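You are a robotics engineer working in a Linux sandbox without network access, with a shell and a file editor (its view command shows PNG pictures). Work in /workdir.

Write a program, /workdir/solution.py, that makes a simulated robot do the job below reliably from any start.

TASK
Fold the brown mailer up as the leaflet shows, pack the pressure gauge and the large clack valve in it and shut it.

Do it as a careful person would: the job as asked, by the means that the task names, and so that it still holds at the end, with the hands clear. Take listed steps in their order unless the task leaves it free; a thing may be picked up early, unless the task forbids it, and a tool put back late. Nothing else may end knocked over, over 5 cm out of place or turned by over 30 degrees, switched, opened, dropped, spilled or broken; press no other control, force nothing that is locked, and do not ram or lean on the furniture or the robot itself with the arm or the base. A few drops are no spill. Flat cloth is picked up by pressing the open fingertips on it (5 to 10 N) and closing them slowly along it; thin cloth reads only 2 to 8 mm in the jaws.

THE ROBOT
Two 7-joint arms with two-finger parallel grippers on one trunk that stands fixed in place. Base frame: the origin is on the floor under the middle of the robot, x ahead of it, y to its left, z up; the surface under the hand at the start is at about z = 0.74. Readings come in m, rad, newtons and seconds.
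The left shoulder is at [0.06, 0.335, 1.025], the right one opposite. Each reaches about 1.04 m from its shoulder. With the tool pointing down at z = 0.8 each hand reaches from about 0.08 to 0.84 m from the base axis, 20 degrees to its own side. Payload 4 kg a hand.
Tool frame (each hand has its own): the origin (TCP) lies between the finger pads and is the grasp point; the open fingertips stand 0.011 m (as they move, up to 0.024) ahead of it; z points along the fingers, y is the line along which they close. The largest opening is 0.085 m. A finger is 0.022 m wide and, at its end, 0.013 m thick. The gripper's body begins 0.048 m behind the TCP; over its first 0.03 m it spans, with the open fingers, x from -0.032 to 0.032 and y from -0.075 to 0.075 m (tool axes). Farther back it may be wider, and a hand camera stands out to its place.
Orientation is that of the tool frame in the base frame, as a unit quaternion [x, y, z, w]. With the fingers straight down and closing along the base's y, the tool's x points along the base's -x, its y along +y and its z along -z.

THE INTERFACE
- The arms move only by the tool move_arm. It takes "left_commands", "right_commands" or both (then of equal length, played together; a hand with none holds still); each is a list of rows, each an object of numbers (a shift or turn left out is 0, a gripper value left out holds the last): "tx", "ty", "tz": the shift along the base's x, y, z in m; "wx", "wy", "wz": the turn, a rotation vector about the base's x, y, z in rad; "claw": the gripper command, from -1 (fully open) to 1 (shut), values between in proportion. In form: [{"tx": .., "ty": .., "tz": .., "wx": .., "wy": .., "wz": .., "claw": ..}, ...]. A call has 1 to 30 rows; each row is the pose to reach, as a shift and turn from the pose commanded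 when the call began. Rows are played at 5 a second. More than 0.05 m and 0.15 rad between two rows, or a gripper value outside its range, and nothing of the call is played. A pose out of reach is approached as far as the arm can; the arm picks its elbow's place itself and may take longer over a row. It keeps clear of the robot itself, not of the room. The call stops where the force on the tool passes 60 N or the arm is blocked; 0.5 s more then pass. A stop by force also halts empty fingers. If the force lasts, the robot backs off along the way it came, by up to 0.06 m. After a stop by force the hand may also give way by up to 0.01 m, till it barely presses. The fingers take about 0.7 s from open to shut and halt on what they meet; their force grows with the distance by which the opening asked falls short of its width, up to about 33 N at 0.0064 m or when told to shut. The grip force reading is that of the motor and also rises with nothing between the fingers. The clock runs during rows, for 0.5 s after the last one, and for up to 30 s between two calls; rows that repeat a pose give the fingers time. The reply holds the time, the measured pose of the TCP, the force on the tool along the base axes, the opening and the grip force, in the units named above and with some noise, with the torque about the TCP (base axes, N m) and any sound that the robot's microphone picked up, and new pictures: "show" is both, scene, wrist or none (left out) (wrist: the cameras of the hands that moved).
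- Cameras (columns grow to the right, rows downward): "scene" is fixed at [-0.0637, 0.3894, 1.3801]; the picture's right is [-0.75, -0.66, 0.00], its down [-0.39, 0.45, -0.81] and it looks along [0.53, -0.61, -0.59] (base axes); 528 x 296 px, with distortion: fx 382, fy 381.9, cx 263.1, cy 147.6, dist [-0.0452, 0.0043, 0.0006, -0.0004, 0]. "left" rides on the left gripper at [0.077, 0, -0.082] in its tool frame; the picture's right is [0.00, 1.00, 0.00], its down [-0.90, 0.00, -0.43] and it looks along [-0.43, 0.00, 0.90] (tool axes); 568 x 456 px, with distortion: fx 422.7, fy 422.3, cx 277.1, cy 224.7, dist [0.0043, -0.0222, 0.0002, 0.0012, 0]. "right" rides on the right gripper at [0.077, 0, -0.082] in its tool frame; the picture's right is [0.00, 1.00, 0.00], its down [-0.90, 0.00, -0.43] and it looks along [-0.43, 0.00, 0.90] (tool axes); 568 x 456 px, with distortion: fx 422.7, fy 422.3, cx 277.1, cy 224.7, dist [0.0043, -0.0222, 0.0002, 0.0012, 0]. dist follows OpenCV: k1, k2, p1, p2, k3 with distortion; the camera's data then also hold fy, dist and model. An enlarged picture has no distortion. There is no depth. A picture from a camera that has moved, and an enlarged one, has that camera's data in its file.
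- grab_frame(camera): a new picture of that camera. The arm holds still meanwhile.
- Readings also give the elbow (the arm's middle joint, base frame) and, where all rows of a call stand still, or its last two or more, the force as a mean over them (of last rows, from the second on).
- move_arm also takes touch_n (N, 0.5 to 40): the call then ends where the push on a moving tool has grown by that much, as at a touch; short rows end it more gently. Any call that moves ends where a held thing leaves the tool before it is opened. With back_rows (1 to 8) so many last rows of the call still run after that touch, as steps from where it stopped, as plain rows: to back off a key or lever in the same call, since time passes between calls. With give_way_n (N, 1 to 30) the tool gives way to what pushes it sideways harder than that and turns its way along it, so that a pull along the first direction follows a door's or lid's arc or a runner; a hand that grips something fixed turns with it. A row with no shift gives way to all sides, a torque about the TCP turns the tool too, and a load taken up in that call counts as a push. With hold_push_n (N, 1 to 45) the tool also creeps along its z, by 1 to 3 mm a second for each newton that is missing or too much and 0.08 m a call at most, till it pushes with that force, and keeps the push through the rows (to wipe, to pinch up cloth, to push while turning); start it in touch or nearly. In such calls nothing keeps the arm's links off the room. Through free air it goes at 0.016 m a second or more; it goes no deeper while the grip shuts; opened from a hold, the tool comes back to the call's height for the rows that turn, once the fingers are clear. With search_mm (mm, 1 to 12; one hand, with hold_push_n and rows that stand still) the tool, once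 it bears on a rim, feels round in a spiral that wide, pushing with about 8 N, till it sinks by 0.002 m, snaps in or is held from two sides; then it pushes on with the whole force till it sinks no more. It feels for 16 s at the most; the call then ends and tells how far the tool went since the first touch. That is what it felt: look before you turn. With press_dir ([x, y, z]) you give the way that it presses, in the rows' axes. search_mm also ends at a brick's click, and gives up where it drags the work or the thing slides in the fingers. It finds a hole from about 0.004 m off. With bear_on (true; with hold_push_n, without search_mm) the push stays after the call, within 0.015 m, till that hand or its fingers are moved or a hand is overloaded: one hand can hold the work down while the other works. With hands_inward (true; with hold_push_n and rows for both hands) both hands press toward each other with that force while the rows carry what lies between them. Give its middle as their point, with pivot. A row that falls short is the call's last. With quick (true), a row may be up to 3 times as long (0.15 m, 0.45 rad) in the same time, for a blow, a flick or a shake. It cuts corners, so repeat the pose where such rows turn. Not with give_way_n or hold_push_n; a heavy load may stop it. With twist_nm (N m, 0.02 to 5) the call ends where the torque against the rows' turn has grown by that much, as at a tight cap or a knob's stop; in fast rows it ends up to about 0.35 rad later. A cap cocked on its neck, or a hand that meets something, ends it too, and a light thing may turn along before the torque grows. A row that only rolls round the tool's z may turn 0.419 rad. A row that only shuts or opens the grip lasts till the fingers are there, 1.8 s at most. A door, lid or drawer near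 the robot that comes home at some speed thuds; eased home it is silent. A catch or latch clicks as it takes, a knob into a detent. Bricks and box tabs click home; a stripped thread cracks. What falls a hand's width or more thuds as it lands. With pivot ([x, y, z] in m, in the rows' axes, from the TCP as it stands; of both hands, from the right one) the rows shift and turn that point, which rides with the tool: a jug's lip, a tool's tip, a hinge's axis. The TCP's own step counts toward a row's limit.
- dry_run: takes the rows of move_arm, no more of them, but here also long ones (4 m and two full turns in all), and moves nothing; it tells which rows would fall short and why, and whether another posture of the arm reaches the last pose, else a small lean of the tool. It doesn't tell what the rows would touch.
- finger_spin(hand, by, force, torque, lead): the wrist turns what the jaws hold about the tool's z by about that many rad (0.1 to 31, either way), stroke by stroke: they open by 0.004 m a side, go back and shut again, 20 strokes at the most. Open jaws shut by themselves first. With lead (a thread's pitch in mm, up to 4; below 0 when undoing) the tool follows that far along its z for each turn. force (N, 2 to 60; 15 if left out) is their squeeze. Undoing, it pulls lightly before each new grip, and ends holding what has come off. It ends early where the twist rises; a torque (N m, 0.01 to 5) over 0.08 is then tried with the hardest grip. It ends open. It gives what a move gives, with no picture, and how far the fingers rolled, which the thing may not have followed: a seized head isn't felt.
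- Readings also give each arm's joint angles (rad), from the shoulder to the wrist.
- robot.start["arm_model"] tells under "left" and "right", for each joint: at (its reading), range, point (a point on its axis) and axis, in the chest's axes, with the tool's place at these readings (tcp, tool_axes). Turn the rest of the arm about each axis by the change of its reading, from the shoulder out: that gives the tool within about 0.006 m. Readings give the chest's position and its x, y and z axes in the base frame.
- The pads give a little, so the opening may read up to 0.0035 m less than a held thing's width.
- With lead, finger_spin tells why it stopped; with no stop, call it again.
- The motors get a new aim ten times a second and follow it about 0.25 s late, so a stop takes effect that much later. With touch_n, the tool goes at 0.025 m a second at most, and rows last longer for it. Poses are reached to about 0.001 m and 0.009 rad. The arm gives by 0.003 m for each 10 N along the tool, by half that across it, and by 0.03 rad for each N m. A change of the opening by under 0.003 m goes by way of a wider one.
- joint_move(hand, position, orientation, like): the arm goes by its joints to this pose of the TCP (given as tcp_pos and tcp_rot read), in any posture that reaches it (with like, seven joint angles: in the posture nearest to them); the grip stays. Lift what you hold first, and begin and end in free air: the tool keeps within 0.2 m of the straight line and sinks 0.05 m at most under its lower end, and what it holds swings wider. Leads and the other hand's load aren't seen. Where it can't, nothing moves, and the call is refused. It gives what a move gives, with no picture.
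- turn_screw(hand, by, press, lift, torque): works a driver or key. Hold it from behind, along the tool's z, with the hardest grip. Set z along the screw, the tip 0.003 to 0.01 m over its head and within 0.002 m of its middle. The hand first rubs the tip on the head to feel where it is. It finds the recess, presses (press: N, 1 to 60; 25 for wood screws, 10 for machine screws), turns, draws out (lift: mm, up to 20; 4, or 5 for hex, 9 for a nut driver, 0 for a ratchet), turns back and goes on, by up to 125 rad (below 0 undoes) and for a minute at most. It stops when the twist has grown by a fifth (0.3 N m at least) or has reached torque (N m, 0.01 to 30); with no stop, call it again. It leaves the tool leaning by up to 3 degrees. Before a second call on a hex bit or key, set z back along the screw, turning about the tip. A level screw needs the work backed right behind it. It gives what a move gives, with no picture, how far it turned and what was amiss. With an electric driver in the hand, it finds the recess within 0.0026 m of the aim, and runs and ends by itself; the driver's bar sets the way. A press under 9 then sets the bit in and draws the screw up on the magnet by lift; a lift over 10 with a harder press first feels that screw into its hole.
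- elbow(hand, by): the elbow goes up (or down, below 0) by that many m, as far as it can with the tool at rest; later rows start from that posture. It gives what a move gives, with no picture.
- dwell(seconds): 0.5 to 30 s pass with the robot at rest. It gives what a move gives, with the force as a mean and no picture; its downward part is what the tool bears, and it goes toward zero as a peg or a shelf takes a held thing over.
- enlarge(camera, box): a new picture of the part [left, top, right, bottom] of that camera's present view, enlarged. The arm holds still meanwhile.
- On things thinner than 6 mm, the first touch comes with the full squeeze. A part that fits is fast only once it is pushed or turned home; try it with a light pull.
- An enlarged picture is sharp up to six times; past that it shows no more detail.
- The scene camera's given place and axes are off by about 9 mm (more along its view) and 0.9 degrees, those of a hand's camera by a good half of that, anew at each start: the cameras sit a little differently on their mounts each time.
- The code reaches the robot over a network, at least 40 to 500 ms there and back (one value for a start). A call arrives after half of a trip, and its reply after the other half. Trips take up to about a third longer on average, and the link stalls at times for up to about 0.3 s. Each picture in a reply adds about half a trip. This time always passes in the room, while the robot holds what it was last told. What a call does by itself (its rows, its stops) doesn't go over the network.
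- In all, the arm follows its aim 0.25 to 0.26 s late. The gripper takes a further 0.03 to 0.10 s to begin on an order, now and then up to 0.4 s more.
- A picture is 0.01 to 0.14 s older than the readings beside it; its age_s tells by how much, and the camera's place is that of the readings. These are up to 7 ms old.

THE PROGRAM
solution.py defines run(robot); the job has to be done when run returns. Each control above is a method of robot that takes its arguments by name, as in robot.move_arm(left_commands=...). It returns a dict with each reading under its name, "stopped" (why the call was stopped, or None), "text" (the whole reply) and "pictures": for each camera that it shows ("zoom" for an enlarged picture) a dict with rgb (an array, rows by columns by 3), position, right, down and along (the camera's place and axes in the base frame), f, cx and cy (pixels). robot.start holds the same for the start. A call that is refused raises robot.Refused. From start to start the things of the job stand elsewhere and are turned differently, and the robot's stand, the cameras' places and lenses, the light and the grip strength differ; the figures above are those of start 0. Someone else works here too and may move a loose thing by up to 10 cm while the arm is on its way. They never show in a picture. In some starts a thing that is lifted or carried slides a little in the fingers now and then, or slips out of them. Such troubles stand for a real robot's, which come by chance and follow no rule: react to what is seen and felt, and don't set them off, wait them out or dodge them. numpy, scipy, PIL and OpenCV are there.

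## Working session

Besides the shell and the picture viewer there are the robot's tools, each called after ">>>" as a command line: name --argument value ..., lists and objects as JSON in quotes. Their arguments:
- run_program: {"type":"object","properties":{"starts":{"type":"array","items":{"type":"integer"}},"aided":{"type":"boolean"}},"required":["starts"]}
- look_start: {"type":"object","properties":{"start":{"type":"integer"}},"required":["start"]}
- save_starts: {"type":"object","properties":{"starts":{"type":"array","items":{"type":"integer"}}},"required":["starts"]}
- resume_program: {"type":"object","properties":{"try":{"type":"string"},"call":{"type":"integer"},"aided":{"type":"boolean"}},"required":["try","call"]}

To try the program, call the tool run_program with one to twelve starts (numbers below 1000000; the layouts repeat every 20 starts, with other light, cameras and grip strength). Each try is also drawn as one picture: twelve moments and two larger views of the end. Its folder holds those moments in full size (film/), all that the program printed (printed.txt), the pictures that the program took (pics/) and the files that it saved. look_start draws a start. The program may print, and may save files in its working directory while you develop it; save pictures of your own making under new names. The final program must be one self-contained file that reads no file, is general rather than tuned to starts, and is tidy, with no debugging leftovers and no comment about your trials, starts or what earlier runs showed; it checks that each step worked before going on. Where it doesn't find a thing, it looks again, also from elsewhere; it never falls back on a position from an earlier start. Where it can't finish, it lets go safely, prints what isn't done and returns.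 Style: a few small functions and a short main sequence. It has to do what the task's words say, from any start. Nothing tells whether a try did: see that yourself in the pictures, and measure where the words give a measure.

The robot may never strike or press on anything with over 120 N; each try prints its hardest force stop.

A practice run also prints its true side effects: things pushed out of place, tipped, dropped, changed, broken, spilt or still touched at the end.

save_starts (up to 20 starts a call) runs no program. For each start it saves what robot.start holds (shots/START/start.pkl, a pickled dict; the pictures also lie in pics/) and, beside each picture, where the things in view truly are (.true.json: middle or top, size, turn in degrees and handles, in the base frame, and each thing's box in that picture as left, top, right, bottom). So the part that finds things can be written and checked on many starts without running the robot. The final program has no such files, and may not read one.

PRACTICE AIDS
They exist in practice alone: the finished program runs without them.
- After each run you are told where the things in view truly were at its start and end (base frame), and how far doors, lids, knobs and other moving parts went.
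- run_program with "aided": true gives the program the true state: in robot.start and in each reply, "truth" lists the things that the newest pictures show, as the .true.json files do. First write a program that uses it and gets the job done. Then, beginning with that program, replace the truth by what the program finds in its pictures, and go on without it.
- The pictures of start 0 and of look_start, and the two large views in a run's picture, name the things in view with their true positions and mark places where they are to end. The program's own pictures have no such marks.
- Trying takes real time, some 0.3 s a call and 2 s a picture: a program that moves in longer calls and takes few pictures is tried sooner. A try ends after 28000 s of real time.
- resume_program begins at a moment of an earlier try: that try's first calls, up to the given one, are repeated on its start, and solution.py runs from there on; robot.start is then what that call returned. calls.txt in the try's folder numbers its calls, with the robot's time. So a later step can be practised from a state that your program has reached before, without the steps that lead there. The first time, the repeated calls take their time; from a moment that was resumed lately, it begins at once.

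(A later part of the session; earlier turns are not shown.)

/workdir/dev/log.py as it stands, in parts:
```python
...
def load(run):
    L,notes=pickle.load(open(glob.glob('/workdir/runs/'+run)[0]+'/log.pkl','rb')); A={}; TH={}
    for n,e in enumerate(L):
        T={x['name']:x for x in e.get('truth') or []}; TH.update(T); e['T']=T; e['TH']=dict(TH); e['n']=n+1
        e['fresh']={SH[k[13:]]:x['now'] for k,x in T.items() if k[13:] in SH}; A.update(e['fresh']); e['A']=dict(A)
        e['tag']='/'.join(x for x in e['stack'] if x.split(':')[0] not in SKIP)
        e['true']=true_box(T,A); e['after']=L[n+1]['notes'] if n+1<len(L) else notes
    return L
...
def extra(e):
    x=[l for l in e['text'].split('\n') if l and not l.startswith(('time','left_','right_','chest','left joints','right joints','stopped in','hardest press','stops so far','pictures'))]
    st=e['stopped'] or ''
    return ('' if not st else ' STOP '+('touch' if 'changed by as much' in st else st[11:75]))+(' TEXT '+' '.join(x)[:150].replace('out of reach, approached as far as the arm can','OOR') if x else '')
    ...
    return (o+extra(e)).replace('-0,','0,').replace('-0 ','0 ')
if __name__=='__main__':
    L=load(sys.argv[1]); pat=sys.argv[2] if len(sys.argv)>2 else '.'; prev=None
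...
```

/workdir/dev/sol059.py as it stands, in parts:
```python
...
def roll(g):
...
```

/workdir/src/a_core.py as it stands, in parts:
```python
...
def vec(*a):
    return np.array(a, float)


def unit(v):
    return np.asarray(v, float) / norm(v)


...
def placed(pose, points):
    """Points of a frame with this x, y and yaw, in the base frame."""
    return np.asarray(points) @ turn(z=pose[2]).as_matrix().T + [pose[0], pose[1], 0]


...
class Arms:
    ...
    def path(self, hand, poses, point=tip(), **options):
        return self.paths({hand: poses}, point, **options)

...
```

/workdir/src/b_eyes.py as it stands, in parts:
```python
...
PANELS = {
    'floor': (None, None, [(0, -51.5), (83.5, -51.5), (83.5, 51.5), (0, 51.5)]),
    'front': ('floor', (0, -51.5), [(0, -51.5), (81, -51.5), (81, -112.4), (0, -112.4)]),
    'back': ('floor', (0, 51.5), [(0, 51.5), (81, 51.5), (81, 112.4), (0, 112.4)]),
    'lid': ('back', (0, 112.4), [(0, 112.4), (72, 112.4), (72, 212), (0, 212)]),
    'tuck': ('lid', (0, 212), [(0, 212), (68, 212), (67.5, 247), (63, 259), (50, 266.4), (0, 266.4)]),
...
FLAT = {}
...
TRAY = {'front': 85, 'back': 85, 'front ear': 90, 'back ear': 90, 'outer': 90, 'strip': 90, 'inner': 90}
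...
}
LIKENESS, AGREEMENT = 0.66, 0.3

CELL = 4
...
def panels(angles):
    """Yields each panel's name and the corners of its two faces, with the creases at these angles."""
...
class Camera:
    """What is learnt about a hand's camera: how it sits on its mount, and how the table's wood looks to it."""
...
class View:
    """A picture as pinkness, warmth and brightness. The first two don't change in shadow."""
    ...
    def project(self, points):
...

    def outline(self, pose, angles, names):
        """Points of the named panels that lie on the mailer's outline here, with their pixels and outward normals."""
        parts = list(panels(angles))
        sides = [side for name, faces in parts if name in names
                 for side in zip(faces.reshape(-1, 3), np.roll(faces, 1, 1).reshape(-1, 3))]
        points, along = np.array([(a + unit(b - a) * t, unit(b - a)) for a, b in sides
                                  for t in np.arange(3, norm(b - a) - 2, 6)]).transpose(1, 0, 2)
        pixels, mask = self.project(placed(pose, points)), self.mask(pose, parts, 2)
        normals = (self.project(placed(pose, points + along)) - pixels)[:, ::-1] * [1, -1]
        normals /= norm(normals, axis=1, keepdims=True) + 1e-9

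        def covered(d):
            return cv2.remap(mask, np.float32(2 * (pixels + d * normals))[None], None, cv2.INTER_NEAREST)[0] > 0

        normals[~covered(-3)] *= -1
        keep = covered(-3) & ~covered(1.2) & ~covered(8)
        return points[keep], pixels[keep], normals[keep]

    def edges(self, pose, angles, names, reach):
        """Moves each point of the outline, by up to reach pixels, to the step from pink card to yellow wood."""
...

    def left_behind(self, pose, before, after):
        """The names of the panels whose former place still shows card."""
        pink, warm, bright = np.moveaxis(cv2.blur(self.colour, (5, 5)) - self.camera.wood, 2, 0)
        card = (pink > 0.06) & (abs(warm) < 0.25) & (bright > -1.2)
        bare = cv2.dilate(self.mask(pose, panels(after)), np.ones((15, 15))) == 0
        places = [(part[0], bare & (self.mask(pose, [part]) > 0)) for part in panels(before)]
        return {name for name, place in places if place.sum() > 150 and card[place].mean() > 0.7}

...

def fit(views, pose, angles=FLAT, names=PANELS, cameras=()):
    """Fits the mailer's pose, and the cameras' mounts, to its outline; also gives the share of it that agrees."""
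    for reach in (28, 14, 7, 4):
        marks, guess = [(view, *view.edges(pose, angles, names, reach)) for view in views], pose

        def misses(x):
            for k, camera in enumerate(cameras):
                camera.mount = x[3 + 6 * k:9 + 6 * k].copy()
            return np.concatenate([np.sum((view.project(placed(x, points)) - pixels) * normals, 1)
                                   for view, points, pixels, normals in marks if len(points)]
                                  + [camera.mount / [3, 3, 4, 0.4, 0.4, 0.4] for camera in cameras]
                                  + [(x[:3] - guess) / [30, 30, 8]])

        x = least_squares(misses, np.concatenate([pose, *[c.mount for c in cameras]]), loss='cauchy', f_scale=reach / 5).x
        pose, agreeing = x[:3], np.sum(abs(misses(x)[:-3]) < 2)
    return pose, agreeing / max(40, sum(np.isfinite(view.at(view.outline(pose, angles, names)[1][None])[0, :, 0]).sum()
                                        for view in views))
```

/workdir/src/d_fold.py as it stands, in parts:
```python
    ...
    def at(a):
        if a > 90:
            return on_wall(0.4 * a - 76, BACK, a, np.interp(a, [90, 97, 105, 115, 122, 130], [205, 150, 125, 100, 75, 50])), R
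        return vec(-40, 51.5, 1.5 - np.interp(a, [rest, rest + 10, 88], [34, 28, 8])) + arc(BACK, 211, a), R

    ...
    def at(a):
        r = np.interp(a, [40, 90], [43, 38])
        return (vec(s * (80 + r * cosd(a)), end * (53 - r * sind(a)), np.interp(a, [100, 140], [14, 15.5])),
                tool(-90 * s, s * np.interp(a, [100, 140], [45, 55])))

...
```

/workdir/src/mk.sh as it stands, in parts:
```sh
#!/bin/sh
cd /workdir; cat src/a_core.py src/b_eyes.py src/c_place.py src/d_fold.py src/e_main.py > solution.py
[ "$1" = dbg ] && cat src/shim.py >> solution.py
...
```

```bash
cd /workdir; python3 dev/log.py 061_start10 'fold_flaps|shut_lid' | cut -c1-200
```

```text
212 t534 fold_flaps:925/fold_left_wing:910 R 118,61,188.0 g44.7 f1,0,0 | rt=90 rbe=89 ro=90 ri=90 lt=89 rfe=89 B=86 lfe=89
213 t536 fold_left_wing:911 R 54,61,124.9 g44.7 f0,0,0 |
214 t537 fold_left_wing:912 R 52,61,122.6 g2.8 f0,0,0 | L=4 box1,4,0.7
215 t541 fold_left_wing:915 L -105,113,108.3 g60.5 f0,-1,0 | box1,5,0.1
216 t546 fold_left_wing:916 L -50,62,108.1 g60.5 f-1,-1,0 | lw=136 box2,5,0.5
217 t547 fold_left_wing:918 L -49,58,105.6 g7.0 f3,-2,1 | lw=172 box0,5,0.7
218 t549 fold_left_wing:920 R 53,62,123.7 g30.0 f0,0,0 | box0,5,0.8
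219 t550 fold_left_wing:921 R 124,61,194.2 g30.0 f0,0,1 | box0,5,0.8
220 t551 fold_flaps:928 R 148,82,153.9 g0.0 f0,1,1 | box0,5,0.8
221 t558 fold_flaps:929 R 44,35,113.1 g0.0 f4,-1,0 | rw=144 box1,10,4.9
222 t561 fold_flaps:929 R 141,27,155.5 g0.0 f1,-1,0 | rw=82 box3,7,4.8
223 t564 fold_flaps:932 R 45,105,250.3 g0.0 f0,0,0 | box3,7,4.7
224 t570 fold_flaps:933 R 51,50,244.8 g0.0 f1,-1,1 | T=53 box0,5,0.8
225 t572 fold_flaps:934 L -53,46,109.4 g50.3 f-1,0,0 | lw=123 L=1 box2,3,0.8
226 t574 fold_flaps:935 L -144,35,160.2 g50.3 f0,0,-1 | lw=104 box2,3,0.8
227 t575 fold_flaps:936 L -203,-21,174.0 g50.3 f0,0,0 | box2,3,0.8
228 t576 look:439 L -203,-19,212.6 g50.3 f1,0,-1 R 51,50,244.6 g0.0 f0,0,1 | box2,3,1.0
229 t579 look:440 L -169,-42,219.6 g85.1 f1,0,0 R 171,-37,219.9 g85.1 f0,1,0 | box2,3,1.0
230 t580 look:441 L -169,-42,219.7 g85.1 f0,-1,1 R 171,-37,219.9 g85.1 f0,1,-1 | box2,3,1.0 FIT 0.25 err -0.0,-0.6,-0.5
231 t582 look:439 L -169,-43,269.5 g85.1 f0,0,0 R 171,-38,271.0 g85.1 f1,0,0 | box2,3,1.0
232 t583 look:440 L -169,-42,269.7 g85.1 f0,0,1 R 171,-38,270.8 g85.1 f0,0,1 | box2,3,1.0
233 t584 look:441 L -169,-42,269.7 g85.1 f0,1,1 R 171,-38,270.8 g85.1 f0,-1,0 | box2,3,1.0 FIT 0.24 err -2.3,-3.3,-2.7
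234 t586 look:439 L -168,-42,322.3 g85.1 f0,0,0 e1,0,2 R 171,-38,320.3 g85.1 f0,0,0 | box2,3,1.0
235 t587 look:440 L -168,-43,321.9 g85.1 f-1,0,1 e1,0,2 R 171,-38,320.0 g85.1 f0,0,0 | box2,3,1.0
236 t588 look:441 L -168,-43,322.0 g85.1 f0,1,0 e1,0,2 R 171,-38,320.0 g85.1 f0,0,0 | box2,3,1.0 FIT 0.30 err -2.5,-5.3,0.1
237 t596 shut_lid:947/hold:185 L -124,-11,176.9 g30.6 f1,-1,0 e-1,0,-2 | box3,5,-0.2
238 t598 hold:185 L -87,-16,69.5 g30.0 f-1,0,0 e0,-1,-2 | box3,5,-0.2
239 t600 hold:186 L -87,-15,61.5 g30.3 f-1,-1,1 e0,0,7 | box3,5,-0.2 STOP touch
240 t601 hold:188 L -85,-15,61.3 g30.8 f-2,-1,18 | box3,5,-0.2
241 t605 shut_lid:949 R 32,45,211.3 g41.6 f0,0,0 | box3,5,-0.2
242 t611 shut_lid:950 R 31,-4,128.7 g53.5 f2,-5,17 e-1,0,8 | T=34 L=29 rw=85 box3,6,-0.4
243 t616 shut_lid:950 R 33,-25,83.5 g45.9 f2,-7,5 e1,-4,1 | T=-19 L=79 rw=89 box3,15,3.7
244 t618 shut_lid:952 R 32,-22,88.6 g33.7 f-1,0,3 | T=-56 box3,15,3.9
245 t620 shut_lid:953 R 32,-45,89.4 g85.2 f-1,0,0 | T=-6 L=69 box3,15,3.8
246 t622 shut_lid:955 R 32,-57,74.0 g85.2 f0,1,1 | L=81 box3,15,3.8
247 t624 shut_lid:956 R 32,-59,63.3 g85.6 f1,1,6 e0,1,2 | L=88 box4,15,3.8
248 t631 dwell:181 L -86,-11,59.4 g31.1 f-1,-1,15 R 32,-60,63.3 g85.6 f0,0,6 | box4,15,3.8
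249 t633 shut_lid:958 R 32,-61,72.8 g85.0 f-1,1,0 | L=82 box4,15,3.8
250 t635 shut_lid:959 R 32,-61,130.4 g85.0 f-1,0,0 | L=56 box4,15,3.8
251 t636 release:193 L -88,-11,92.2 g30.2 f0,0,0 e-2,-1,-12 | box4,15,3.8
252 t637 release:195 L -118,-11,132.8 g30.2 f0,0,0 | box4,15,3.8
253 t639 look:439 L -118,-12,211.0 g30.2 f0,-1,0 R 32,-60,220.1 g85.0 f0,0,0 | box4,15,3.8
254 t645 look:440 L -163,-35,220.2 g85.0 f0,0,1 R 169,-41,220.1 g85.0 f0,1,0 | box4,15,4.0
255 t647 look:440 L -170,-38,219.5 g85.0 f0,0,1 R 170,-41,220.1 g85.0 f1,0,0 | box4,15,4.0
256 t648 look:441 L -170,-38,219.7 g85.0 f0,0,1 R 170,-41,220.1 g85.0 f1,0,0 | box4,15,4.0 FIT 0.35 err -13.9,-0.5,-0.1
```

```bash
cd /workdir; for s in 0 3; do python3 dev/log.py 061_start$s 'shut_lid|FIT|STOP s|TEXT|left the' | grep -v "look:4[34][09]\|release" | cut -c1-190; done
```

```text
15 t28 survey:462/look:441 L -172,40,199.9 g85.2 f0,0,0 e-2,1,0 R 169,51,200.2 g85.0 f0,0,-1 | box-11,-1,-1.2 FIT 0.58 err 0.5,0.3,0.0
19 t43 look:441 L -164,-50,220.8 g85.2 f0,0,0 R 174,-30,221.1 g85.0 f0,0,0 | FIT 0.67 err 0.1,-0.4,-0.0 FIND clack 0.79 off 5,87 FIND clack 0.82 off 3,-85 FIND press 0.73 off 3,21 FIND press
25 t70 set_out:621/park:559/carry:526/sight:497/look:441 L -301,75,112.0 g85.2 f-1,-1,0 e1,-1,2 | FIND clack 0.82 off 5,87
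36 t94 look:441 L -166,-48,218.2 g84.9 f-1,1,0 e-1,1,-2 R 176,-31,218.1 g85.0 f0,-1,0 e2,-1,-2 | FIT 0.66 err 0.1,-0.3,-0.0
42 t102 look:441 L -219,90,109.0 g84.9 f0,1,0 e-1,-2,-1 | FIND press 0.80 off 5,-7
53 t125 look:441 L -165,-48,220.7 g85.5 f1,0,0 R 174,-29,219.0 g85.0 f1,0,0 | FIT 0.67 err 0.1,-0.5,-0.1
59 t143 look:441 L -166,-50,221.8 g85.4 f0,0,0 e-1,-1,2 R 175,-29,219.6 g85.4 f0,0,0 | box-23,10,0.5 FIT 0.59 err 0.2,-0.1,0.0
65 t160 look:441 L -166,-44,221.0 g84.8 f0,0,0 e-1,3,1 R 176,-31,221.3 g85.5 f0,-1,0 e2,1,1 | box-4,2,0.8 FIT 0.69 err 0.2,-0.0,0.0
71 t170 crease_back:689/pin:659/locate:482/look:441 R 172,-35,220.6 g85.5 f-1,0,0 | FIT 0.55 err 0.5,-0.1,-0.0
87 t200 raise_front:711/pin:659/locate:482/look:441 R 174,-35,219.2 g85.3 f2,0,0 | B=15 FIT 0.52 err 0.4,-0.4,0.2
109 t247 raise_back:735/pin:659/locate:482/look:441 R 175,-33,220.2 g85.1 f0,0,0 e2,2,0 | lfe=-13 F=87 rfe=-13 box0,3,-0.2 FIT 0.55 err 0.7,0.2,0.4
146 t381 look:441 L -167,-43,217.5 g85.4 f0,0,0 e0,2,-3 R 172,-37,220.6 g85.0 f-1,0,1 | box-2,1,0.3 FIT 0.65 err 0.8,-0.1,0.0
160 t421 raise_sides:851/jaws:814 L -61,-8,51.8 g49.5 f-2,1,2 e-1,0,8 R 62,-8,51.1 g49.7 f3,0,1 e3,0,7 | rt=85 lt=80 li=15 ri=11 ro=90 lo=90 rfe=91 lfe=91 rbe=91 lbe=90 STOP row 8 (left hand
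166 t430 latch_side:865/jaws:814 L -79,-7,7.0 g13.6 f0,0,-1 | li=100 rt=96 F=86 STOP row 2 (left hand): the held thing left the tool; the commanded p
168 t432 jaws:814 L -80,-8,7.7 g9.2 f-1,-1,0 | lt=81 TEXT heard: click
185 t454 latch_side:870 R 77,-8,63.5 g0.3 f0,0,10 e-3,0,4 | rt=89 ri=91 B=86 lt=86 box2,0,0.2 TEXT heard: click
189 t458 locate:482/look:441 L -168,-44,219.3 g85.0 f0,1,-1 R 171,-37,218.8 g84.6 f0,1,0 | box2,0,0.2 FIT 0.47 err 0.9,0.1,0.2
192 t464 pack:886/carry:526/sight:497/look:441 L -284,93,111.3 g85.0 f-1,0,0 | FIND clack 0.81 off 2,-88
204 t485 locate:482/look:441 L -168,-44,219.6 g85.2 f0,0,0 R 170,-38,220.2 g84.6 f0,1,0 | box6,-1,0.2 FIT 0.45 err 1.1,0.7,0.3
207 t490 pack:886/carry:526/sight:497/look:441 L -210,150,110.5 g85.2 f0,1,-1 | FIND press 0.84 off 10,-2
219 t511 locate:482/look:441 L -170,-41,220.3 g85.1 f0,0,0 R 171,-39,220.3 g84.6 f-1,0,0 | box-5,-1,-0.5 FIT 0.45 err 1.2,0.7,0.4
238 t560 fold_flaps:937/locate:482/look:441 L -169,-41,219.9 g85.4 f0,0,0 R 171,-41,219.4 g85.3 f-1,1,0 e0,-2,-1 | rw=80 lw=104 T=56 box-1,7,0.6 FIT 0.46 err 1.5,0.9,-0.1
239 t567 shut_lid:947/hold:185 L -122,-12,166.9 g30.3 f1,0,0 | box-1,-1,-0.0
240 t569 hold:185 L -89,-15,71.8 g30.3 f0,1,0 e-2,1,0 | box-1,-1,-0.0
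241 t571 hold:186 L -87,-16,63.4 g30.3 f-1,-1,0 e-1,-1,9 | STOP touch
242 t573 hold:188 L -89,-14,60.7 g30.1 f-6,-2,16 e-3,2,-3 | lbe=91
243 t577 shut_lid:949 R 34,47,211.9 g42.5 f0,1,0 |
244 t583 shut_lid:950 R 34,0,129.8 g55.6 f5,6,15 e2,4,9 | T=105 L=16 box1,-1,-0.2
245 t587 shut_lid:950 R 32,-23,89.0 g43.0 f0,-2,3 e0,-1,7 | T=113 L=56 rw=88 rt=95 box1,-1,-0.2 STOP row 16 (right hand): the held thing left the tool; the commanded
246 t589 shut_lid:950 R 33,-21,83.1 g43.6 f-1,-2,6 | T=115 L=61
247 t590 shut_lid:952 R 33,-22,85.4 g42.2 f1,-1,1 e1,-5,-4 | T=111 box2,0,0.0 STOP row 2 (right hand): the held thing left the tool; the commanded 
248 t592 shut_lid:952 R 32,-22,91.0 g43.2 f2,-3,6 | T=103 box2,0,0.0
249 t593 shut_lid:953 R 31,-43,89.0 g85.4 f0,2,2 | T=66 box2,0,0.0
250 t596 shut_lid:955 R 31,-57,74.7 g85.4 f-1,1,2 | L=78 box2,0,0.0
251 t597 shut_lid:956 R 31,-56,65.9 g86.1 f0,3,12 e-1,4,5 | T=37 L=85 box2,0,-0.0
252 t604 dwell:181 L -87,-13,60.4 g29.1 f-4,0,19 R 32,-57,65.6 g85.5 f0,2,11 | T=34 box2,0,-0.1
253 t606 shut_lid:958 R 32,-60,71.8 g84.9 f-1,0,1 | T=52 L=82 box3,0,-0.2
254 t608 shut_lid:959 R 32,-59,129.4 g84.9 f0,0,0 | L=53 box3,0,-0.2
260 t621 look:441 L -171,-39,219.8 g84.9 f0,-1,0 R 170,-39,219.7 g84.9 f0,0,0 | box3,0,-0.1 FIT 0.62 err 0.6,0.0,0.1
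15 t33 survey:462/look:441 L -165,5,199.4 g84.8 f0,0,0 R 166,87,200.4 g85.4 f0,0,0 | box1,2,1.2 FIT 0.64 err -0.3,-0.0,-0.1
19 t50 look:441 L -146,-76,221.1 g84.8 f0,0,0 R 184,0,219.9 g85.4 f0,0,0 | FIT 0.68 err -0.5,0.2,-0.1 FIND clack 0.89 off 2,-83 FIND clack 0.55 off 18,-87 FIND press 0.41 off 290,-37 FIND pr
25 t78 set_out:621/park:559/carry:526/sight:497/look:441 L -187,-121,109.7 g84.8 f1,1,1 | FIND clack 0.87 off 3,89
36 t101 look:441 L -146,-76,219.9 g85.5 f0,0,-1 R 186,1,218.7 g85.4 f-1,0,0 e1,1,-1 | FIT 0.68 err -0.4,0.1,-0.1
43 t123 look:441 L -149,-76,221.2 g85.5 f0,0,0 e-2,0,1 R 187,0,219.0 g85.3 f0,-1,0 e2,0,-1 | box16,-39,7.7 FIT 0.66 err -0.4,0.6,-0.1
49 t143 look:441 L -160,-55,219.9 g85.0 f-1,1,1 R 178,-23,219.2 g85.2 f0,0,-2 | box4,-17,3.9 FIT 0.62 err -0.4,0.1,-0.1
55 t154 crease_back:689/pin:659/locate:482/look:441 R 172,-35,220.7 g85.2 f0,0,0 | FIT 0.51 err 0.1,-0.4,-0.0
71 t188 raise_front:711/pin:659/locate:482/look:441 R 171,-37,219.8 g85.0 f0,0,0 | B=15 box-1,-1,-0.2 FIT 0.45 err 0.3,0.3,0.1
93 t239 raise_back:735/pin:659/locate:482/look:441 R 173,-35,221.3 g85.0 f0,0,0 | lfe=-13 F=87 rfe=-13 box1,3,0.3 FIT 0.51 err 0.1,0.8,0.0
130 t383 look:441 L -166,-41,218.4 g85.2 f0,0,0 e2,2,-2 R 172,-36,221.0 g85.7 f0,0,0 | box-2,2,1.3 FIT 0.51 err -0.5,0.1,-0.0
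144 t425 raise_sides:851/jaws:814 L -60,-9,47.0 g50.4 f-1,0,-1 e1,-1,3 R 61,-9,44.1 g51.3 f1,-1,0 | rt=92 lt=90 ri=14 li=14 ro=90 lo=90 rfe=90 lfe=90 rbe=90 lbe=90 F=86 STOP row 8 (left hand
153 t438 latch_side:867/jaws:814 L -78,-7,7.5 g22.6 f0,-1,0 | li=98 rt=96 lt=81 ro=87 box-2,1,-0.3 TEXT heard: click
168 t460 latch_side:870 R 79,-6,63.6 g0.0 f0,-2,9 e-1,2,4 | rt=87 ri=92 ro=90 B=86 lt=88 box3,0,-0.0 TEXT heard: click
172 t466 locate:482/look:441 L -171,-40,219.7 g85.0 f-1,0,0 R 171,-41,218.6 g85.3 f1,-1,0 | box3,0,-0.1 FIT 0.35 err -0.3,-2.1,0.4
175 t472 pack:886/carry:526/sight:497/look:441 L -319,24,109.4 g85.0 f0,0,0 | box0,2,-0.4 FIND clack 0.66 off 2,-89
187 t497 locate:482/look:441 L -171,-39,220.6 g85.2 f0,0,0 R 170,-42,220.2 g85.3 f-1,0,0 | box5,2,0.5 FIT 0.35 err -0.4,-2.0,-0.4
190 t504 pack:886/carry:526/sight:497/look:441 L -261,263,109.4 g85.2 f0,0,-1 | box0,2,0.6 FIND press 0.82 off 7,7
203 t534 locate:482/look:441 L -171,-40,220.2 g85.5 f1,0,0 R 169,-40,220.2 g85.3 f0,0,0 | box-8,2,-0.2 FIT 0.37 err -0.8,-2.3,-0.1
222 t588 fold_flaps:937/locate:482/look:441 L -170,-39,219.7 g85.2 f0,0,0 R 169,-41,219.1 g85.2 f-1,0,-1 | rw=82 lw=104 T=54 box2,7,0.7 FIT 0.20 err -2.8,0.2,16.6
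225 t592 look:441 L -170,-39,271.0 g85.2 f-1,0,-1 R 169,-40,271.7 g85.2 f0,0,0 e-1,1,2 | box2,7,0.7 FIT 0.26 err -0.4,-2.2,0.6
228 t597 look:441 L -169,-40,319.7 g85.2 f0,0,0 R 171,-41,320.0 g85.2 f0,0,0 | box2,7,0.7 FIT 0.39 err -0.6,-2.3,-0.1
229 t605 shut_lid:947/hold:185 L -124,-11,182.3 g30.3 f-1,1,-1 | box1,3,0.1
230 t608 hold:185 L -89,-16,70.9 g30.3 f0,1,0 e-2,-1,-1 | box1,3,0.1
231 t610 hold:186 L -88,-16,61.9 g30.3 f-1,-1,2 e-1,-1,7 | box1,3,0.1 STOP touch
232 t612 hold:188 L -86,-15,61.5 g31.2 f-2,-3,17 | box1,3,-0.1
233 t615 shut_lid:949 R 31,45,211.7 g42.3 f0,0,0 | box1,3,-0.0
234 t622 shut_lid:950 R 32,-7,130.2 g79.3 f1,-4,9 e0,-1,4 | T=62 L=35 rw=85 box1,3,0.0
235 t626 shut_lid:950 R 33,-28,92.7 g81.2 f0,-8,9 e1,-4,3 | T=48 L=64 rw=88 box1,8,1.5
236 t628 shut_lid:952 R 33,-28,100.4 g81.2 f4,-10,9 e1,-5,3 | T=28 box1,13,3.1
237 t630 shut_lid:953 R 31,-44,90.2 g86.4 f0,-1,2 | T=34 L=77 box1,13,3.1
238 t633 shut_lid:955 R 31,-58,74.3 g85.2 f0,0,2 | L=81 box1,13,3.1
239 t635 shut_lid:956 R 32,-58,65.7 g85.5 f2,2,9 e0,2,4 | T=23 L=86 box1,13,3.1
240 t642 dwell:181 L -87,-10,60.6 g30.9 f-2,1,18 R 32,-59,65.2 g85.5 f2,1,9 | T=19 box1,13,3.0
241 t644 shut_lid:958 R 32,-61,72.1 g85.2 f0,0,0 | T=34 L=83 box1,13,3.0
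242 t646 shut_lid:959 R 32,-60,130.4 g85.2 f-1,-1,0 | L=55 box1,12,3.2
248 t660 look:441 L -170,-38,221.6 g85.2 f0,0,0 e2,0,2 R 169,-43,220.5 g85.2 f-1,0,0 | box1,12,3.3 FIT 0.58 err -0.0,0.5,-0.3
```

```bash
cd /workdir; cat > dev/over.py <<'E'
"""over.py RUN:call:STATE ... : overlays the model's outline (true pose) and found edges"""
import sys; sys.path.insert(0,'/workdir/dev')
from log import *
for f in 'b_eyes c_place d_fold'.split(): exec(open('/workdir/src/%s.py'%f).read())
from PIL import Image
def views_of(e):
    V=[]
    for h,p in e['pictures'].items():
        c=Camera(); c.mount,c.wood=e['cams'][h]; V.append(View(p,c))
    return V
if __name__=='__main__':
    rows=[]; cache={}
    for a in sys.argv[1:]:
        run,n,state=a.split(':'); L=cache.setdefault(run,None) or load(run); cache[run]=L; e=L[int(n)-1]; ims=[]
        for v in views_of(e):
            im=v.lens['rgb'].copy()
            if state!='-':
                for p in v.outline(e['true'],eval(state),PANELS)[1]: cv2.circle(im,tuple(np.int32(np.round(p))),0,(255,0,0),-1)
                for p in v.edges(e['true'],eval(state),PANELS,7)[1]: cv2.circle(im,tuple(np.int32(np.round(p))),1,(0,255,0),-1)
            cv2.putText(im,a,(5,450),0,0.5,(255,255,0)); ims.append(im)
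        rows+=ims
    while len(rows)%3 and len(rows)>3: rows.append(rows[0]*0)
    c=2 if len(rows)==4 or len(rows)==2 else min(3,len(rows))
    Image.fromarray(np.vstack([np.hstack(rows[i:i+c]) for i in range(0,len(rows),c)])).save('/workdir/my/a.png')
E
python3 dev/over.py 061_start3:172:TRAY 061_start3:222:FLAPS 061_start10:230:FLAPS
```

```text
(no output)
```

View /workdir/my/a.png

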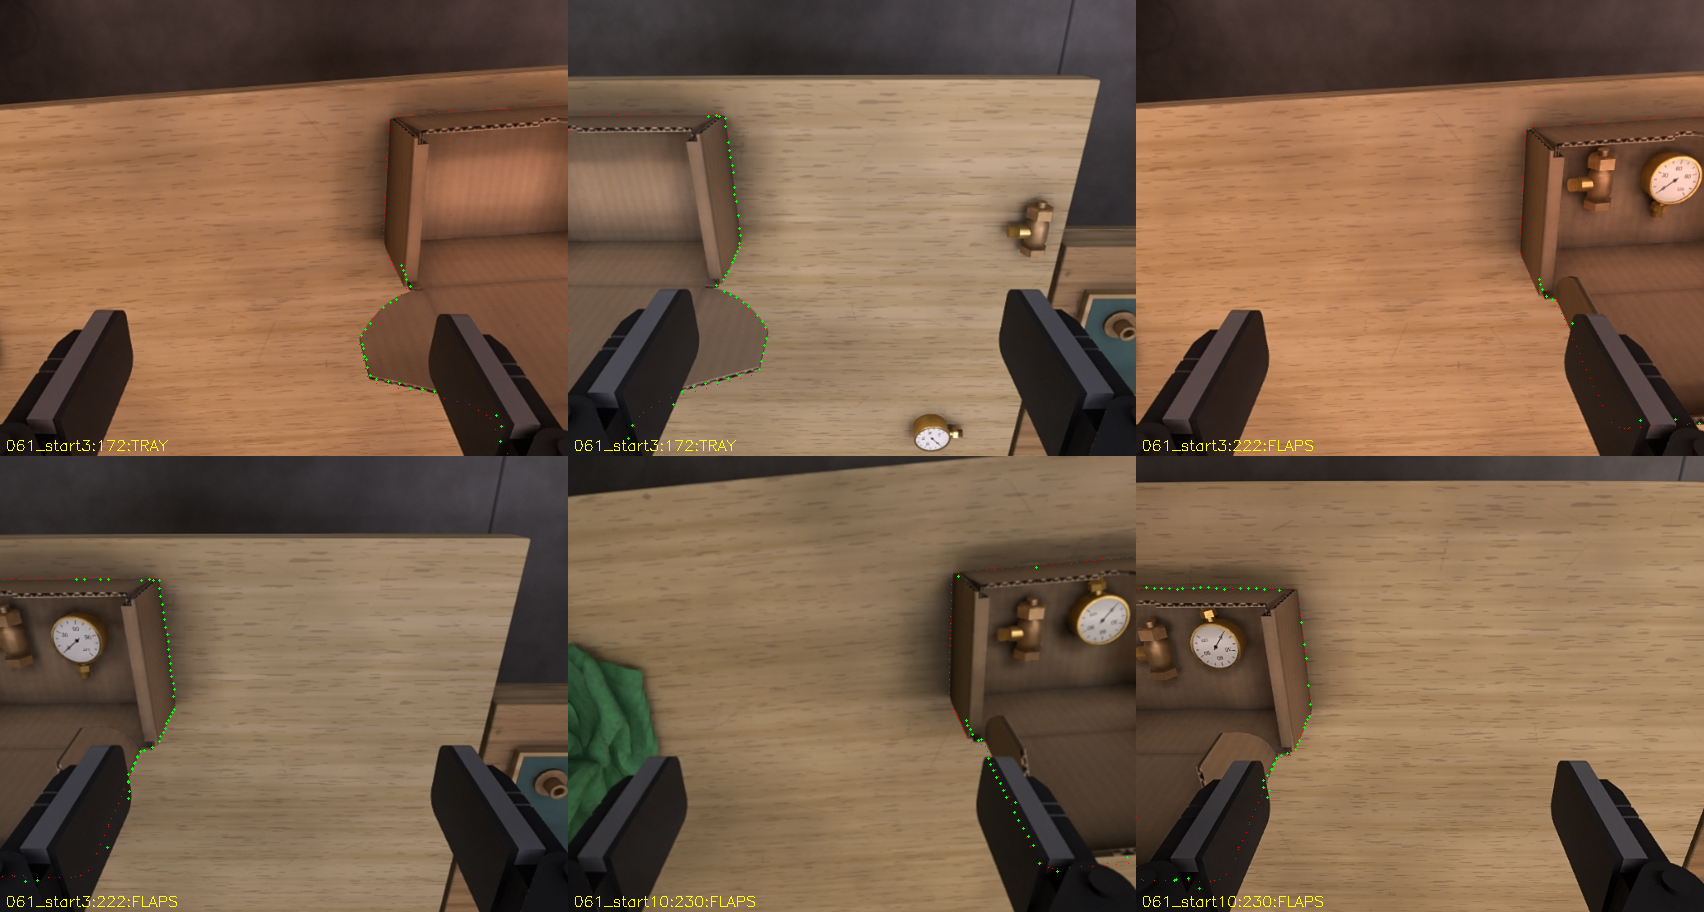

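```bash
cd /workdir; cat > my/e7.py <<'E'
import sys; sys.path.insert(0,'/workdir/dev')
from over import *
np.set_printoptions(precision=2,suppress=True,linewidth=170)
for run,n in (('061_start3',222),('061_start10',230),('061_start0',238)):
    e=load(run)[n-1]
    for v,h in zip(views_of(e),e['pictures']):
        for name in ('front','outer'):
            pts,px,nr=v.outline(e['true'],TRAY,[name]); k=(pts[:,2]<4)&np.isfinite(v.at(px[None])[0,:,0])
            if k.sum()<3: continue
            off=np.arange(-8,9,2.); P=np.nanmean(v.at(px[k][:,None]+nr[k][:,None]*off[:,None]),0)-v.camera.wood
            print(run[4:],h,name,'pink',P[:,0],'warm',P[:,1],'br',P[:,2])
E
python3 my/e7.py
```

```text
start3 right front pink [0.06 0.06 0.06 0.05 0.04 0.03 0.04 0.04 0.05] warm [ 0.09  0.09  0.09  0.09  0.03  0.02 -0.   -0.01 -0.02] br [-0.62 -0.67 -0.73 -0.75 -0.6  -0.53 -0.45 -0.41 -0.38]
start3 right outer pink [-0.05 -0.06 -0.06 -0.03  0.02  0.03  0.03  0.03  0.03] warm [0.31 0.33 0.35 0.27 0.02 0.01 0.01 0.01 0.01] br [-0.96 -1.04 -1.15 -1.11 -0.72 -0.64 -0.59 -0.54 -0.49]
start3 left front pink [0.06 0.06 0.06 0.03 0.01 0.01 0.01 0.01 0.02] warm [0.09 0.08 0.08 0.08 0.05 0.05 0.04 0.03 0.02] br [-0.77 -0.8  -0.86 -0.83 -0.69 -0.66 -0.61 -0.56 -0.53]
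start3 left outer pink [0.07 0.07 0.08 0.07 0.03 0.01 0.01 0.01 0.01] warm [0.17 0.16 0.14 0.13 0.07 0.04 0.04 0.04 0.04] br [-0.77 -0.82 -0.88 -0.95 -0.78 -0.61 -0.57 -0.52 -0.49]
start10 right front pink [0.05 0.05 0.05 0.05 0.04 0.03 0.02 0.02 0.02] warm [ 0.11  0.1   0.09  0.08  0.04 -0.    0.01  0.01  0.01] br [-0.65 -0.67 -0.71 -0.78 -0.76 -0.63 -0.62 -0.57 -0.53]
start10 right outer pink [-0.15 -0.16 -0.16 -0.11  0.01  0.02  0.02  0.02  0.02] warm [ 0.45  0.47  0.49  0.37  0.04 -0.01 -0.02 -0.03 -0.03] br [-1.27 -1.37 -1.53 -1.55 -1.08 -0.95 -0.87 -0.81 -0.76]
start10 left front pink [ 0.05  0.05  0.06  0.05  0.02 -0.01 -0.02 -0.02 -0.03] warm [0.1  0.09 0.09 0.08 0.08 0.06 0.09 0.07 0.07] br [-0.68 -0.72 -0.78 -0.82 -0.78 -0.7  -0.74 -0.65 -0.63]
start10 left outer pink [0.06 0.06 0.07 0.07 0.04 0.02 0.01 0.01 0.01] warm [ 0.14  0.13  0.1   0.1   0.07 -0.    0.01  0.01  0.01] br [-0.53 -0.56 -0.59 -0.66 -0.61 -0.38 -0.34 -0.29 -0.25]
start0 right front pink [0.07 0.07 0.08 0.07 0.04 0.03 0.03 0.03 0.02] warm [0.13 0.12 0.11 0.08 0.03 0.02 0.02 0.02 0.03] br [-0.67 -0.73 -0.8  -0.85 -0.69 -0.6  -0.56 -0.53 -0.51]
start0 right outer pink [-0.06 -0.06 -0.06 -0.04  0.03  0.04  0.03  0.03  0.03] warm [ 0.33  0.34  0.34  0.28  0.04 -0.02 -0.02 -0.02 -0.01] br [-1.02 -1.09 -1.2  -1.22 -0.79 -0.61 -0.55 -0.49 -0.45]
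start0 left front pink [ 0.06  0.06  0.07  0.04  0.   -0.01 -0.01 -0.02 -0.03] warm [0.15 0.14 0.12 0.12 0.08 0.09 0.09 0.1  0.11] br [-0.74 -0.79 -0.87 -0.93 -0.77 -0.72 -0.67 -0.64 -0.62]
start0 left outer pink [0.09 0.1  0.1  0.06 0.03 0.01 0.01 0.01 0.01] warm [0.17 0.15 0.14 0.12 0.04 0.04 0.04 0.03 0.03] br [-0.76 -0.79 -0.86 -0.88 -0.63 -0.55 -0.5  -0.45 -0.41]
```

```bash
cd /workdir; python3 - <<'E'
s=open('src/b_eyes.py').read()
a=s.index("    def outline("); b=s.index("    def left_behind")
s=s[:a]+'''    def outline(self, pose, angles):
        """Points where the mailer's outline runs along the table here, with their pixels and outward normals."""
        parts = list(panels(angles))
        sides = [side for _, faces in parts for side in zip(faces.reshape(-1, 3), np.roll(faces, 1, 1).reshape(-1, 3))]
        points, along = np.array([(a + unit(b - a) * t, unit(b - a)) for a, b in sides if max(a[2], b[2]) < 5
                                  for t in np.arange(3, norm(b - a) - 2, 5)]).transpose(1, 0, 2)
        pixels, mask = self.project(placed(pose, points)), self.mask(pose, parts, 2)
        normals = (self.project(placed(pose, points + along)) - pixels)[:, ::-1] * [1, -1]
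        normals /= norm(normals, axis=1, keepdims=True) + 1e-9

        def covered(d):
            return cv2.remap(mask, np.float32(2 * (pixels + d * normals))[None], None, cv2.INTER_NEAREST)[0] > 0

        normals[~covered(-3)] *= -1
        keep = covered(-3) & ~covered(1.2) & ~covered(8)
        return points[keep], pixels[keep], normals[keep]

    def edges(self, pose, angles, reach):
        """Moves each point of the outline, by up to reach pixels, to the step from card to wood."""
        points, pixels, normals = self.outline(pose, angles)
        if len(points) == 0:
            return points, pixels, normals
        offsets = np.arange(-reach - 5, reach + 5.1, 0.5)
        lines = pixels[:, None] + normals[:, None] * offsets[:, None]
        across = np.mean([self.at(lines + d * normals[:, None, ::-1] * [1, -1]) for d in (-2, 0, 2)], 0)
        step = cv2.filter2D(across, -1, np.float32([[1] * 10 + [0] + [-1] * 10]) / 10)[:, 10:-10]
        weights, limits = SHADED if 'outer' in angles else SUNLIT
        score = np.nan_to_num(step @ weights * (abs(step) < limits).all(2))
        found = np.isfinite(step).all((1, 2)) & (score.max(1) > 0.05)
        return points[found], (pixels + normals * offsets[10 + score.argmax(1), None])[found], normals[found]

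'''+s[b:]
a=s.index("def fit(")
s=s[:a]+'''def fit(views, pose, angles=FLAT, cameras=()):
    """Fits the mailer's pose, and the cameras' mounts, to its outline; also gives the share of it that agrees."""
    for reach in (28, 14, 7, 4):
        marks, guess = [(view, *view.edges(pose, angles, reach)) for view in views], pose

        def misses(x):
            for k, camera in enumerate(cameras):
                camera.mount = x[3 + 6 * k:9 + 6 * k].copy()
            return np.concatenate([np.sum((view.project(placed(x, points)) - pixels) * normals, 1)
                                   for view, points, pixels, normals in marks if len(points)]
                                  + [camera.mount / [3, 3, 4, 0.4, 0.4, 0.4] for camera in cameras]
                                  + [(x[:3] - guess) / [30, 30, 8]])

        x = np.concatenate([pose, *[camera.mount for camera in cameras]])
        x = least_squares(misses, x, loss='cauchy', f_scale=reach / 5).x
        pose, agreeing = x[:3], np.sum(abs(misses(x)[:-len(x)]) < 2)
    return pose, agreeing / max(40, sum(len(view.outline(pose, angles)[0]) for view in views))
'''
s=s.replace("LIKENESS, AGREEMENT = 0.66, 0.3\n","""LIKENESS, AGREEMENT = 0.62, 0.3

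# Flat card is pinker than wood, the foot of a wall also warmer and darker: weights and limits for such a step.
SUNLIT = vec(1, 0, 0), vec(1, 0.25, 0.9)
SHADED = vec(1, 0.6, -0.25), vec(1, 0.7, 0.9)
""")
open('src/b_eyes.py','w').write(s)
E
sed -i 's/,PANELS)\[1\]/)[1]/; s/,PANELS,7)/,7)/' dev/over.py
cat > my/e8.py <<'E'
import sys; sys.path.insert(0,'/workdir/dev')
from over import *
np.set_printoptions(precision=1,suppress=True,linewidth=170)
rng=np.random.default_rng(0)
for run in sys.argv[1:]:
    for e in load(run):
        if not e['pictures'] or 'locate' not in e['tag'] or e['true'] is None: continue
        A=e['A']; t=e['tag']
        st='SHUT' if 'shut_lid' in t else 'FLAPS' if 'fold_flaps' in t else 'TRAY' if A.get('lo',0)>50 else 'WALLS' if A.get('B',0)>50 else 'FRONT_UP' if A.get('F',0)>50 else 'BACK_CREASED' if A.get('B',0)>5 else 'FLAT'
        if st=='FLAT': continue
        V=views_of(e); o=''
        for d in ([0,0,0],[8,-8,3],[-12,10,-4],[0,-60,0],[50,30,0]):
            p,s=fit(V,e['true']+d,eval(st)); o+=' %.2f%s'%(s,rel(e['true'],p))
        print(run[4:],e['n'],st,o)
E
python3 my/e8.py 061_start3 061_start10 061_start0
```

```text
start3 71 BACK_CREASED  0.24[ 0.5  1.4 -0.3] 0.24[ 0.5  1.7 -0.4] 0.25[ 0.4  1.6 -0.3] 0.04[ 56.  -15.1   4.8] 0.10[-82.4 104.4 -12.8]
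start3 93 FRONT_UP  0.40[ 0.3  1.2 -0.2] 0.41[ 0.3  1.3 -0.2] 0.39[ 0.3  1.2 -0.2] 0.04[65.2 13.7  1.5] 0.01[-26.1  82.5 -10.6]
start3 130 WALLS  0.57[-0.7  0.3 -0. ] 0.57[-0.6  0.3 -0. ] 0.57[-0.6  0.3 -0. ] 0.34[-7.2  0.4  0. ] 0.00[-30.2  47.6   7.7]
start3 172 TRAY  0.98[-0.3  0.3 -0. ] 0.98[-0.3  0.3  0. ] 0.97[-0.3  0.3  0. ] 0.31[65.4  1.1  0.8] 0.08[-10.9  40.3 -28.3]
start3 187 TRAY  0.96[ 0.   0.  -0.6] 0.96[ 0.   0.  -0.6] 0.94[ 0.1  0.1 -0.6] 0.32[66.9 -0.5 -0.4] 0.17[-27.5  76.8 -14.1]
start3 203 TRAY  0.99[-0.5  0.4 -0.1] 0.98[-0.5  0.3 -0.1] 0.99[-0.5  0.4 -0.1] 0.40[89.2  1.   0.6] 0.22[-30.5  74.5 -10.2]
start3 222 FLAPS  0.97[-0.4  0.6 -0.3] 0.61[-0.4 17.8  0.4] 0.98[-0.3  0.5 -0.2] 0.34[74.1  0.5  0.1] 0.25[-29.6  64.9  -5.7]
start3 225 FLAPS  0.75[-0.3  0.3  0.3] 0.75[-0.3  0.3  0.2] 0.75[-0.3  0.3  0.3] 0.38[86.4  0.8  0.3] 0.18[-25.3  62.8  -4.9]
start3 228 FLAPS  0.96[-0.1  0.1 -0.2] 0.70[-0.  13.5 -0.2] 0.95[-0.1  0.1 -0.2] 0.43[85.3  1.2  1.5] 0.29[  5.6  60.7 -11.2]
start3 248 SHUT  0.80[-0.4  0.8 -0.1] 0.49[-0.6 15.1  0.7] 0.80[-0.5  0.8 -0.1] 0.25[59.7  0.8  0.1] 0.19[-27.3  63.9  -1.4]
start10 65 BACK_CREASED  0.48[ 0.  -0.7 -0. ] 0.48[ 0.1 -0.6 -0.1] 0.47[ 0.1 -0.7 -0.1] 0.31[ 1.4  4.4 -1.5] 0.03[-32.7 110.3 -22.4]
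start10 87 FRONT_UP  0.59[ 0.2 -0.4  0. ] 0.58[ 0.3 -0.4  0. ] 0.57[ 0.2 -0.5  0. ] 0.07[89.5 -7.5  9.5] 0.03[-23.9 127.2 -30.9]
start10 124 WALLS  0.71[-0.7 -0.3 -0.2] 0.71[-0.7 -0.4 -0.2] 0.70[-0.7 -0.4 -0.2] 0.67[-0.  -0.4 -0.2] 0.05[-30.4  26.4  14.7]
start10 167 TRAY  0.93[-0.5 -0.4 -0.2] 0.93[-0.5 -0.4 -0.2] 0.95[-0.5 -0.4 -0.2] 0.53[30.  -0.5  0. ] 0.05[-44.8  37.4 -24.9]
start10 183 TRAY  0.96[-0.6 -0.5  0.1] 0.96[-0.6 -0.6  0.2] 0.96[-0.6 -0.6  0.2] 0.34[54.7 -0.3  0.3] 0.17[-28.7  83.3 -19.9]
start10 211 TRAY  0.97[-0.5 -0.5 -0.2] 0.97[-0.5 -0.5 -0.2] 0.97[-0.5 -0.5 -0.2] 0.36[87.3 -0.8 -0.3] 0.17[-27.8  77.6 -26.8]
start10 230 FLAPS  0.98[-0.4 -0.4 -0.1] 0.98[-0.4 -0.4 -0. ] 0.98[-0.4 -0.4 -0. ] 0.31[87.8 -0.3  0.1] 0.27[-28.5  63.3  -1. ]
start10 233 FLAPS  0.73[-0.6 -0.7 -0. ] 0.73[-0.6 -0.7 -0. ] 0.73[-0.6 -0.7 -0. ] 0.27[77.6 -0.7 -0. ] 0.28[ 3.2 60.6 -6.6]
start10 236 FLAPS  0.96[-0.5 -0.7 -0.1] 0.94[-0.5 -0.7 -0.1] 0.94[-0.5 -0.7 -0.1] 0.37[83.  -0.2  0.7] 0.31[ 2.2 59.1 -5.1]
start10 256 SHUT  0.49[-0.9 18.8  0.6] 0.52[-0.8 15.7  0.3] 0.97[-0.8 -0.3 -0.1] 0.20[87.2 20.6  0.6] 0.16[-22.4  64.7  -8.4]
start0 87 BACK_CREASED  0.40[ 0.7  0.9 -0.3] 0.40[ 0.7  0.8 -0.3] 0.40[ 0.7  0.9 -0.3] 0.08[64.   0.8  2.7] 0.02[-20.4  93.7 -18.2]
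start0 109 FRONT_UP  0.55[ 0.8  1.  -0. ] 0.50[ 0.8  1.  -0.1] 0.49[ 0.8  1.1 -0.1] 0.07[126.7  -1.9  -3.6] 0.01[-19.3  94.7 -18.2]
start0 146 WALLS  0.77[0.5 0.  0. ] 0.77[0.4 0.  0. ] 0.78[0.5 0.  0. ] 0.77[0.9 0.  0. ] 0.02[-28.   69.5  -7.6]
start0 189 TRAY  0.93[0.2 0.3 0.1] 0.93[0.1 0.3 0.1] 0.93[0.2 0.3 0.1] 0.35[57.   0.6  0.3] 0.04[-51.1  38.4 -33.1]
start0 204 TRAY  0.82[0.5 0.5 0.3] 0.81[0.5 0.5 0.3] 0.82[0.5 0.5 0.3] 0.30[65.8  0.9  0.4] 0.15[-28.3  92.9 -25.5]
start0 219 TRAY  0.93[-0.2  0.5  0.1] 0.96[-0.1  0.5  0.2] 0.97[-0.1  0.5  0.2] 0.36[89.1  1.   0.4] 0.17[-33.4  76.9 -19.1]
start0 238 FLAPS  0.99[0.2 0.4 0.1] 0.99[0.2 0.4 0.1] 0.99[0.2 0.4 0.1] 0.38[87.7  0.9  0.5] 0.24[-27.9  64.   -0.4]
start0 260 SHUT  0.49[-0.4 14.2  0.6] 0.49[-0.4 14.3  0.7] 0.67[-0.3 -0.1  0. ] 0.22[77.6 13.1 -2.9] 0.12[-27.9  65.2   0.9]
```

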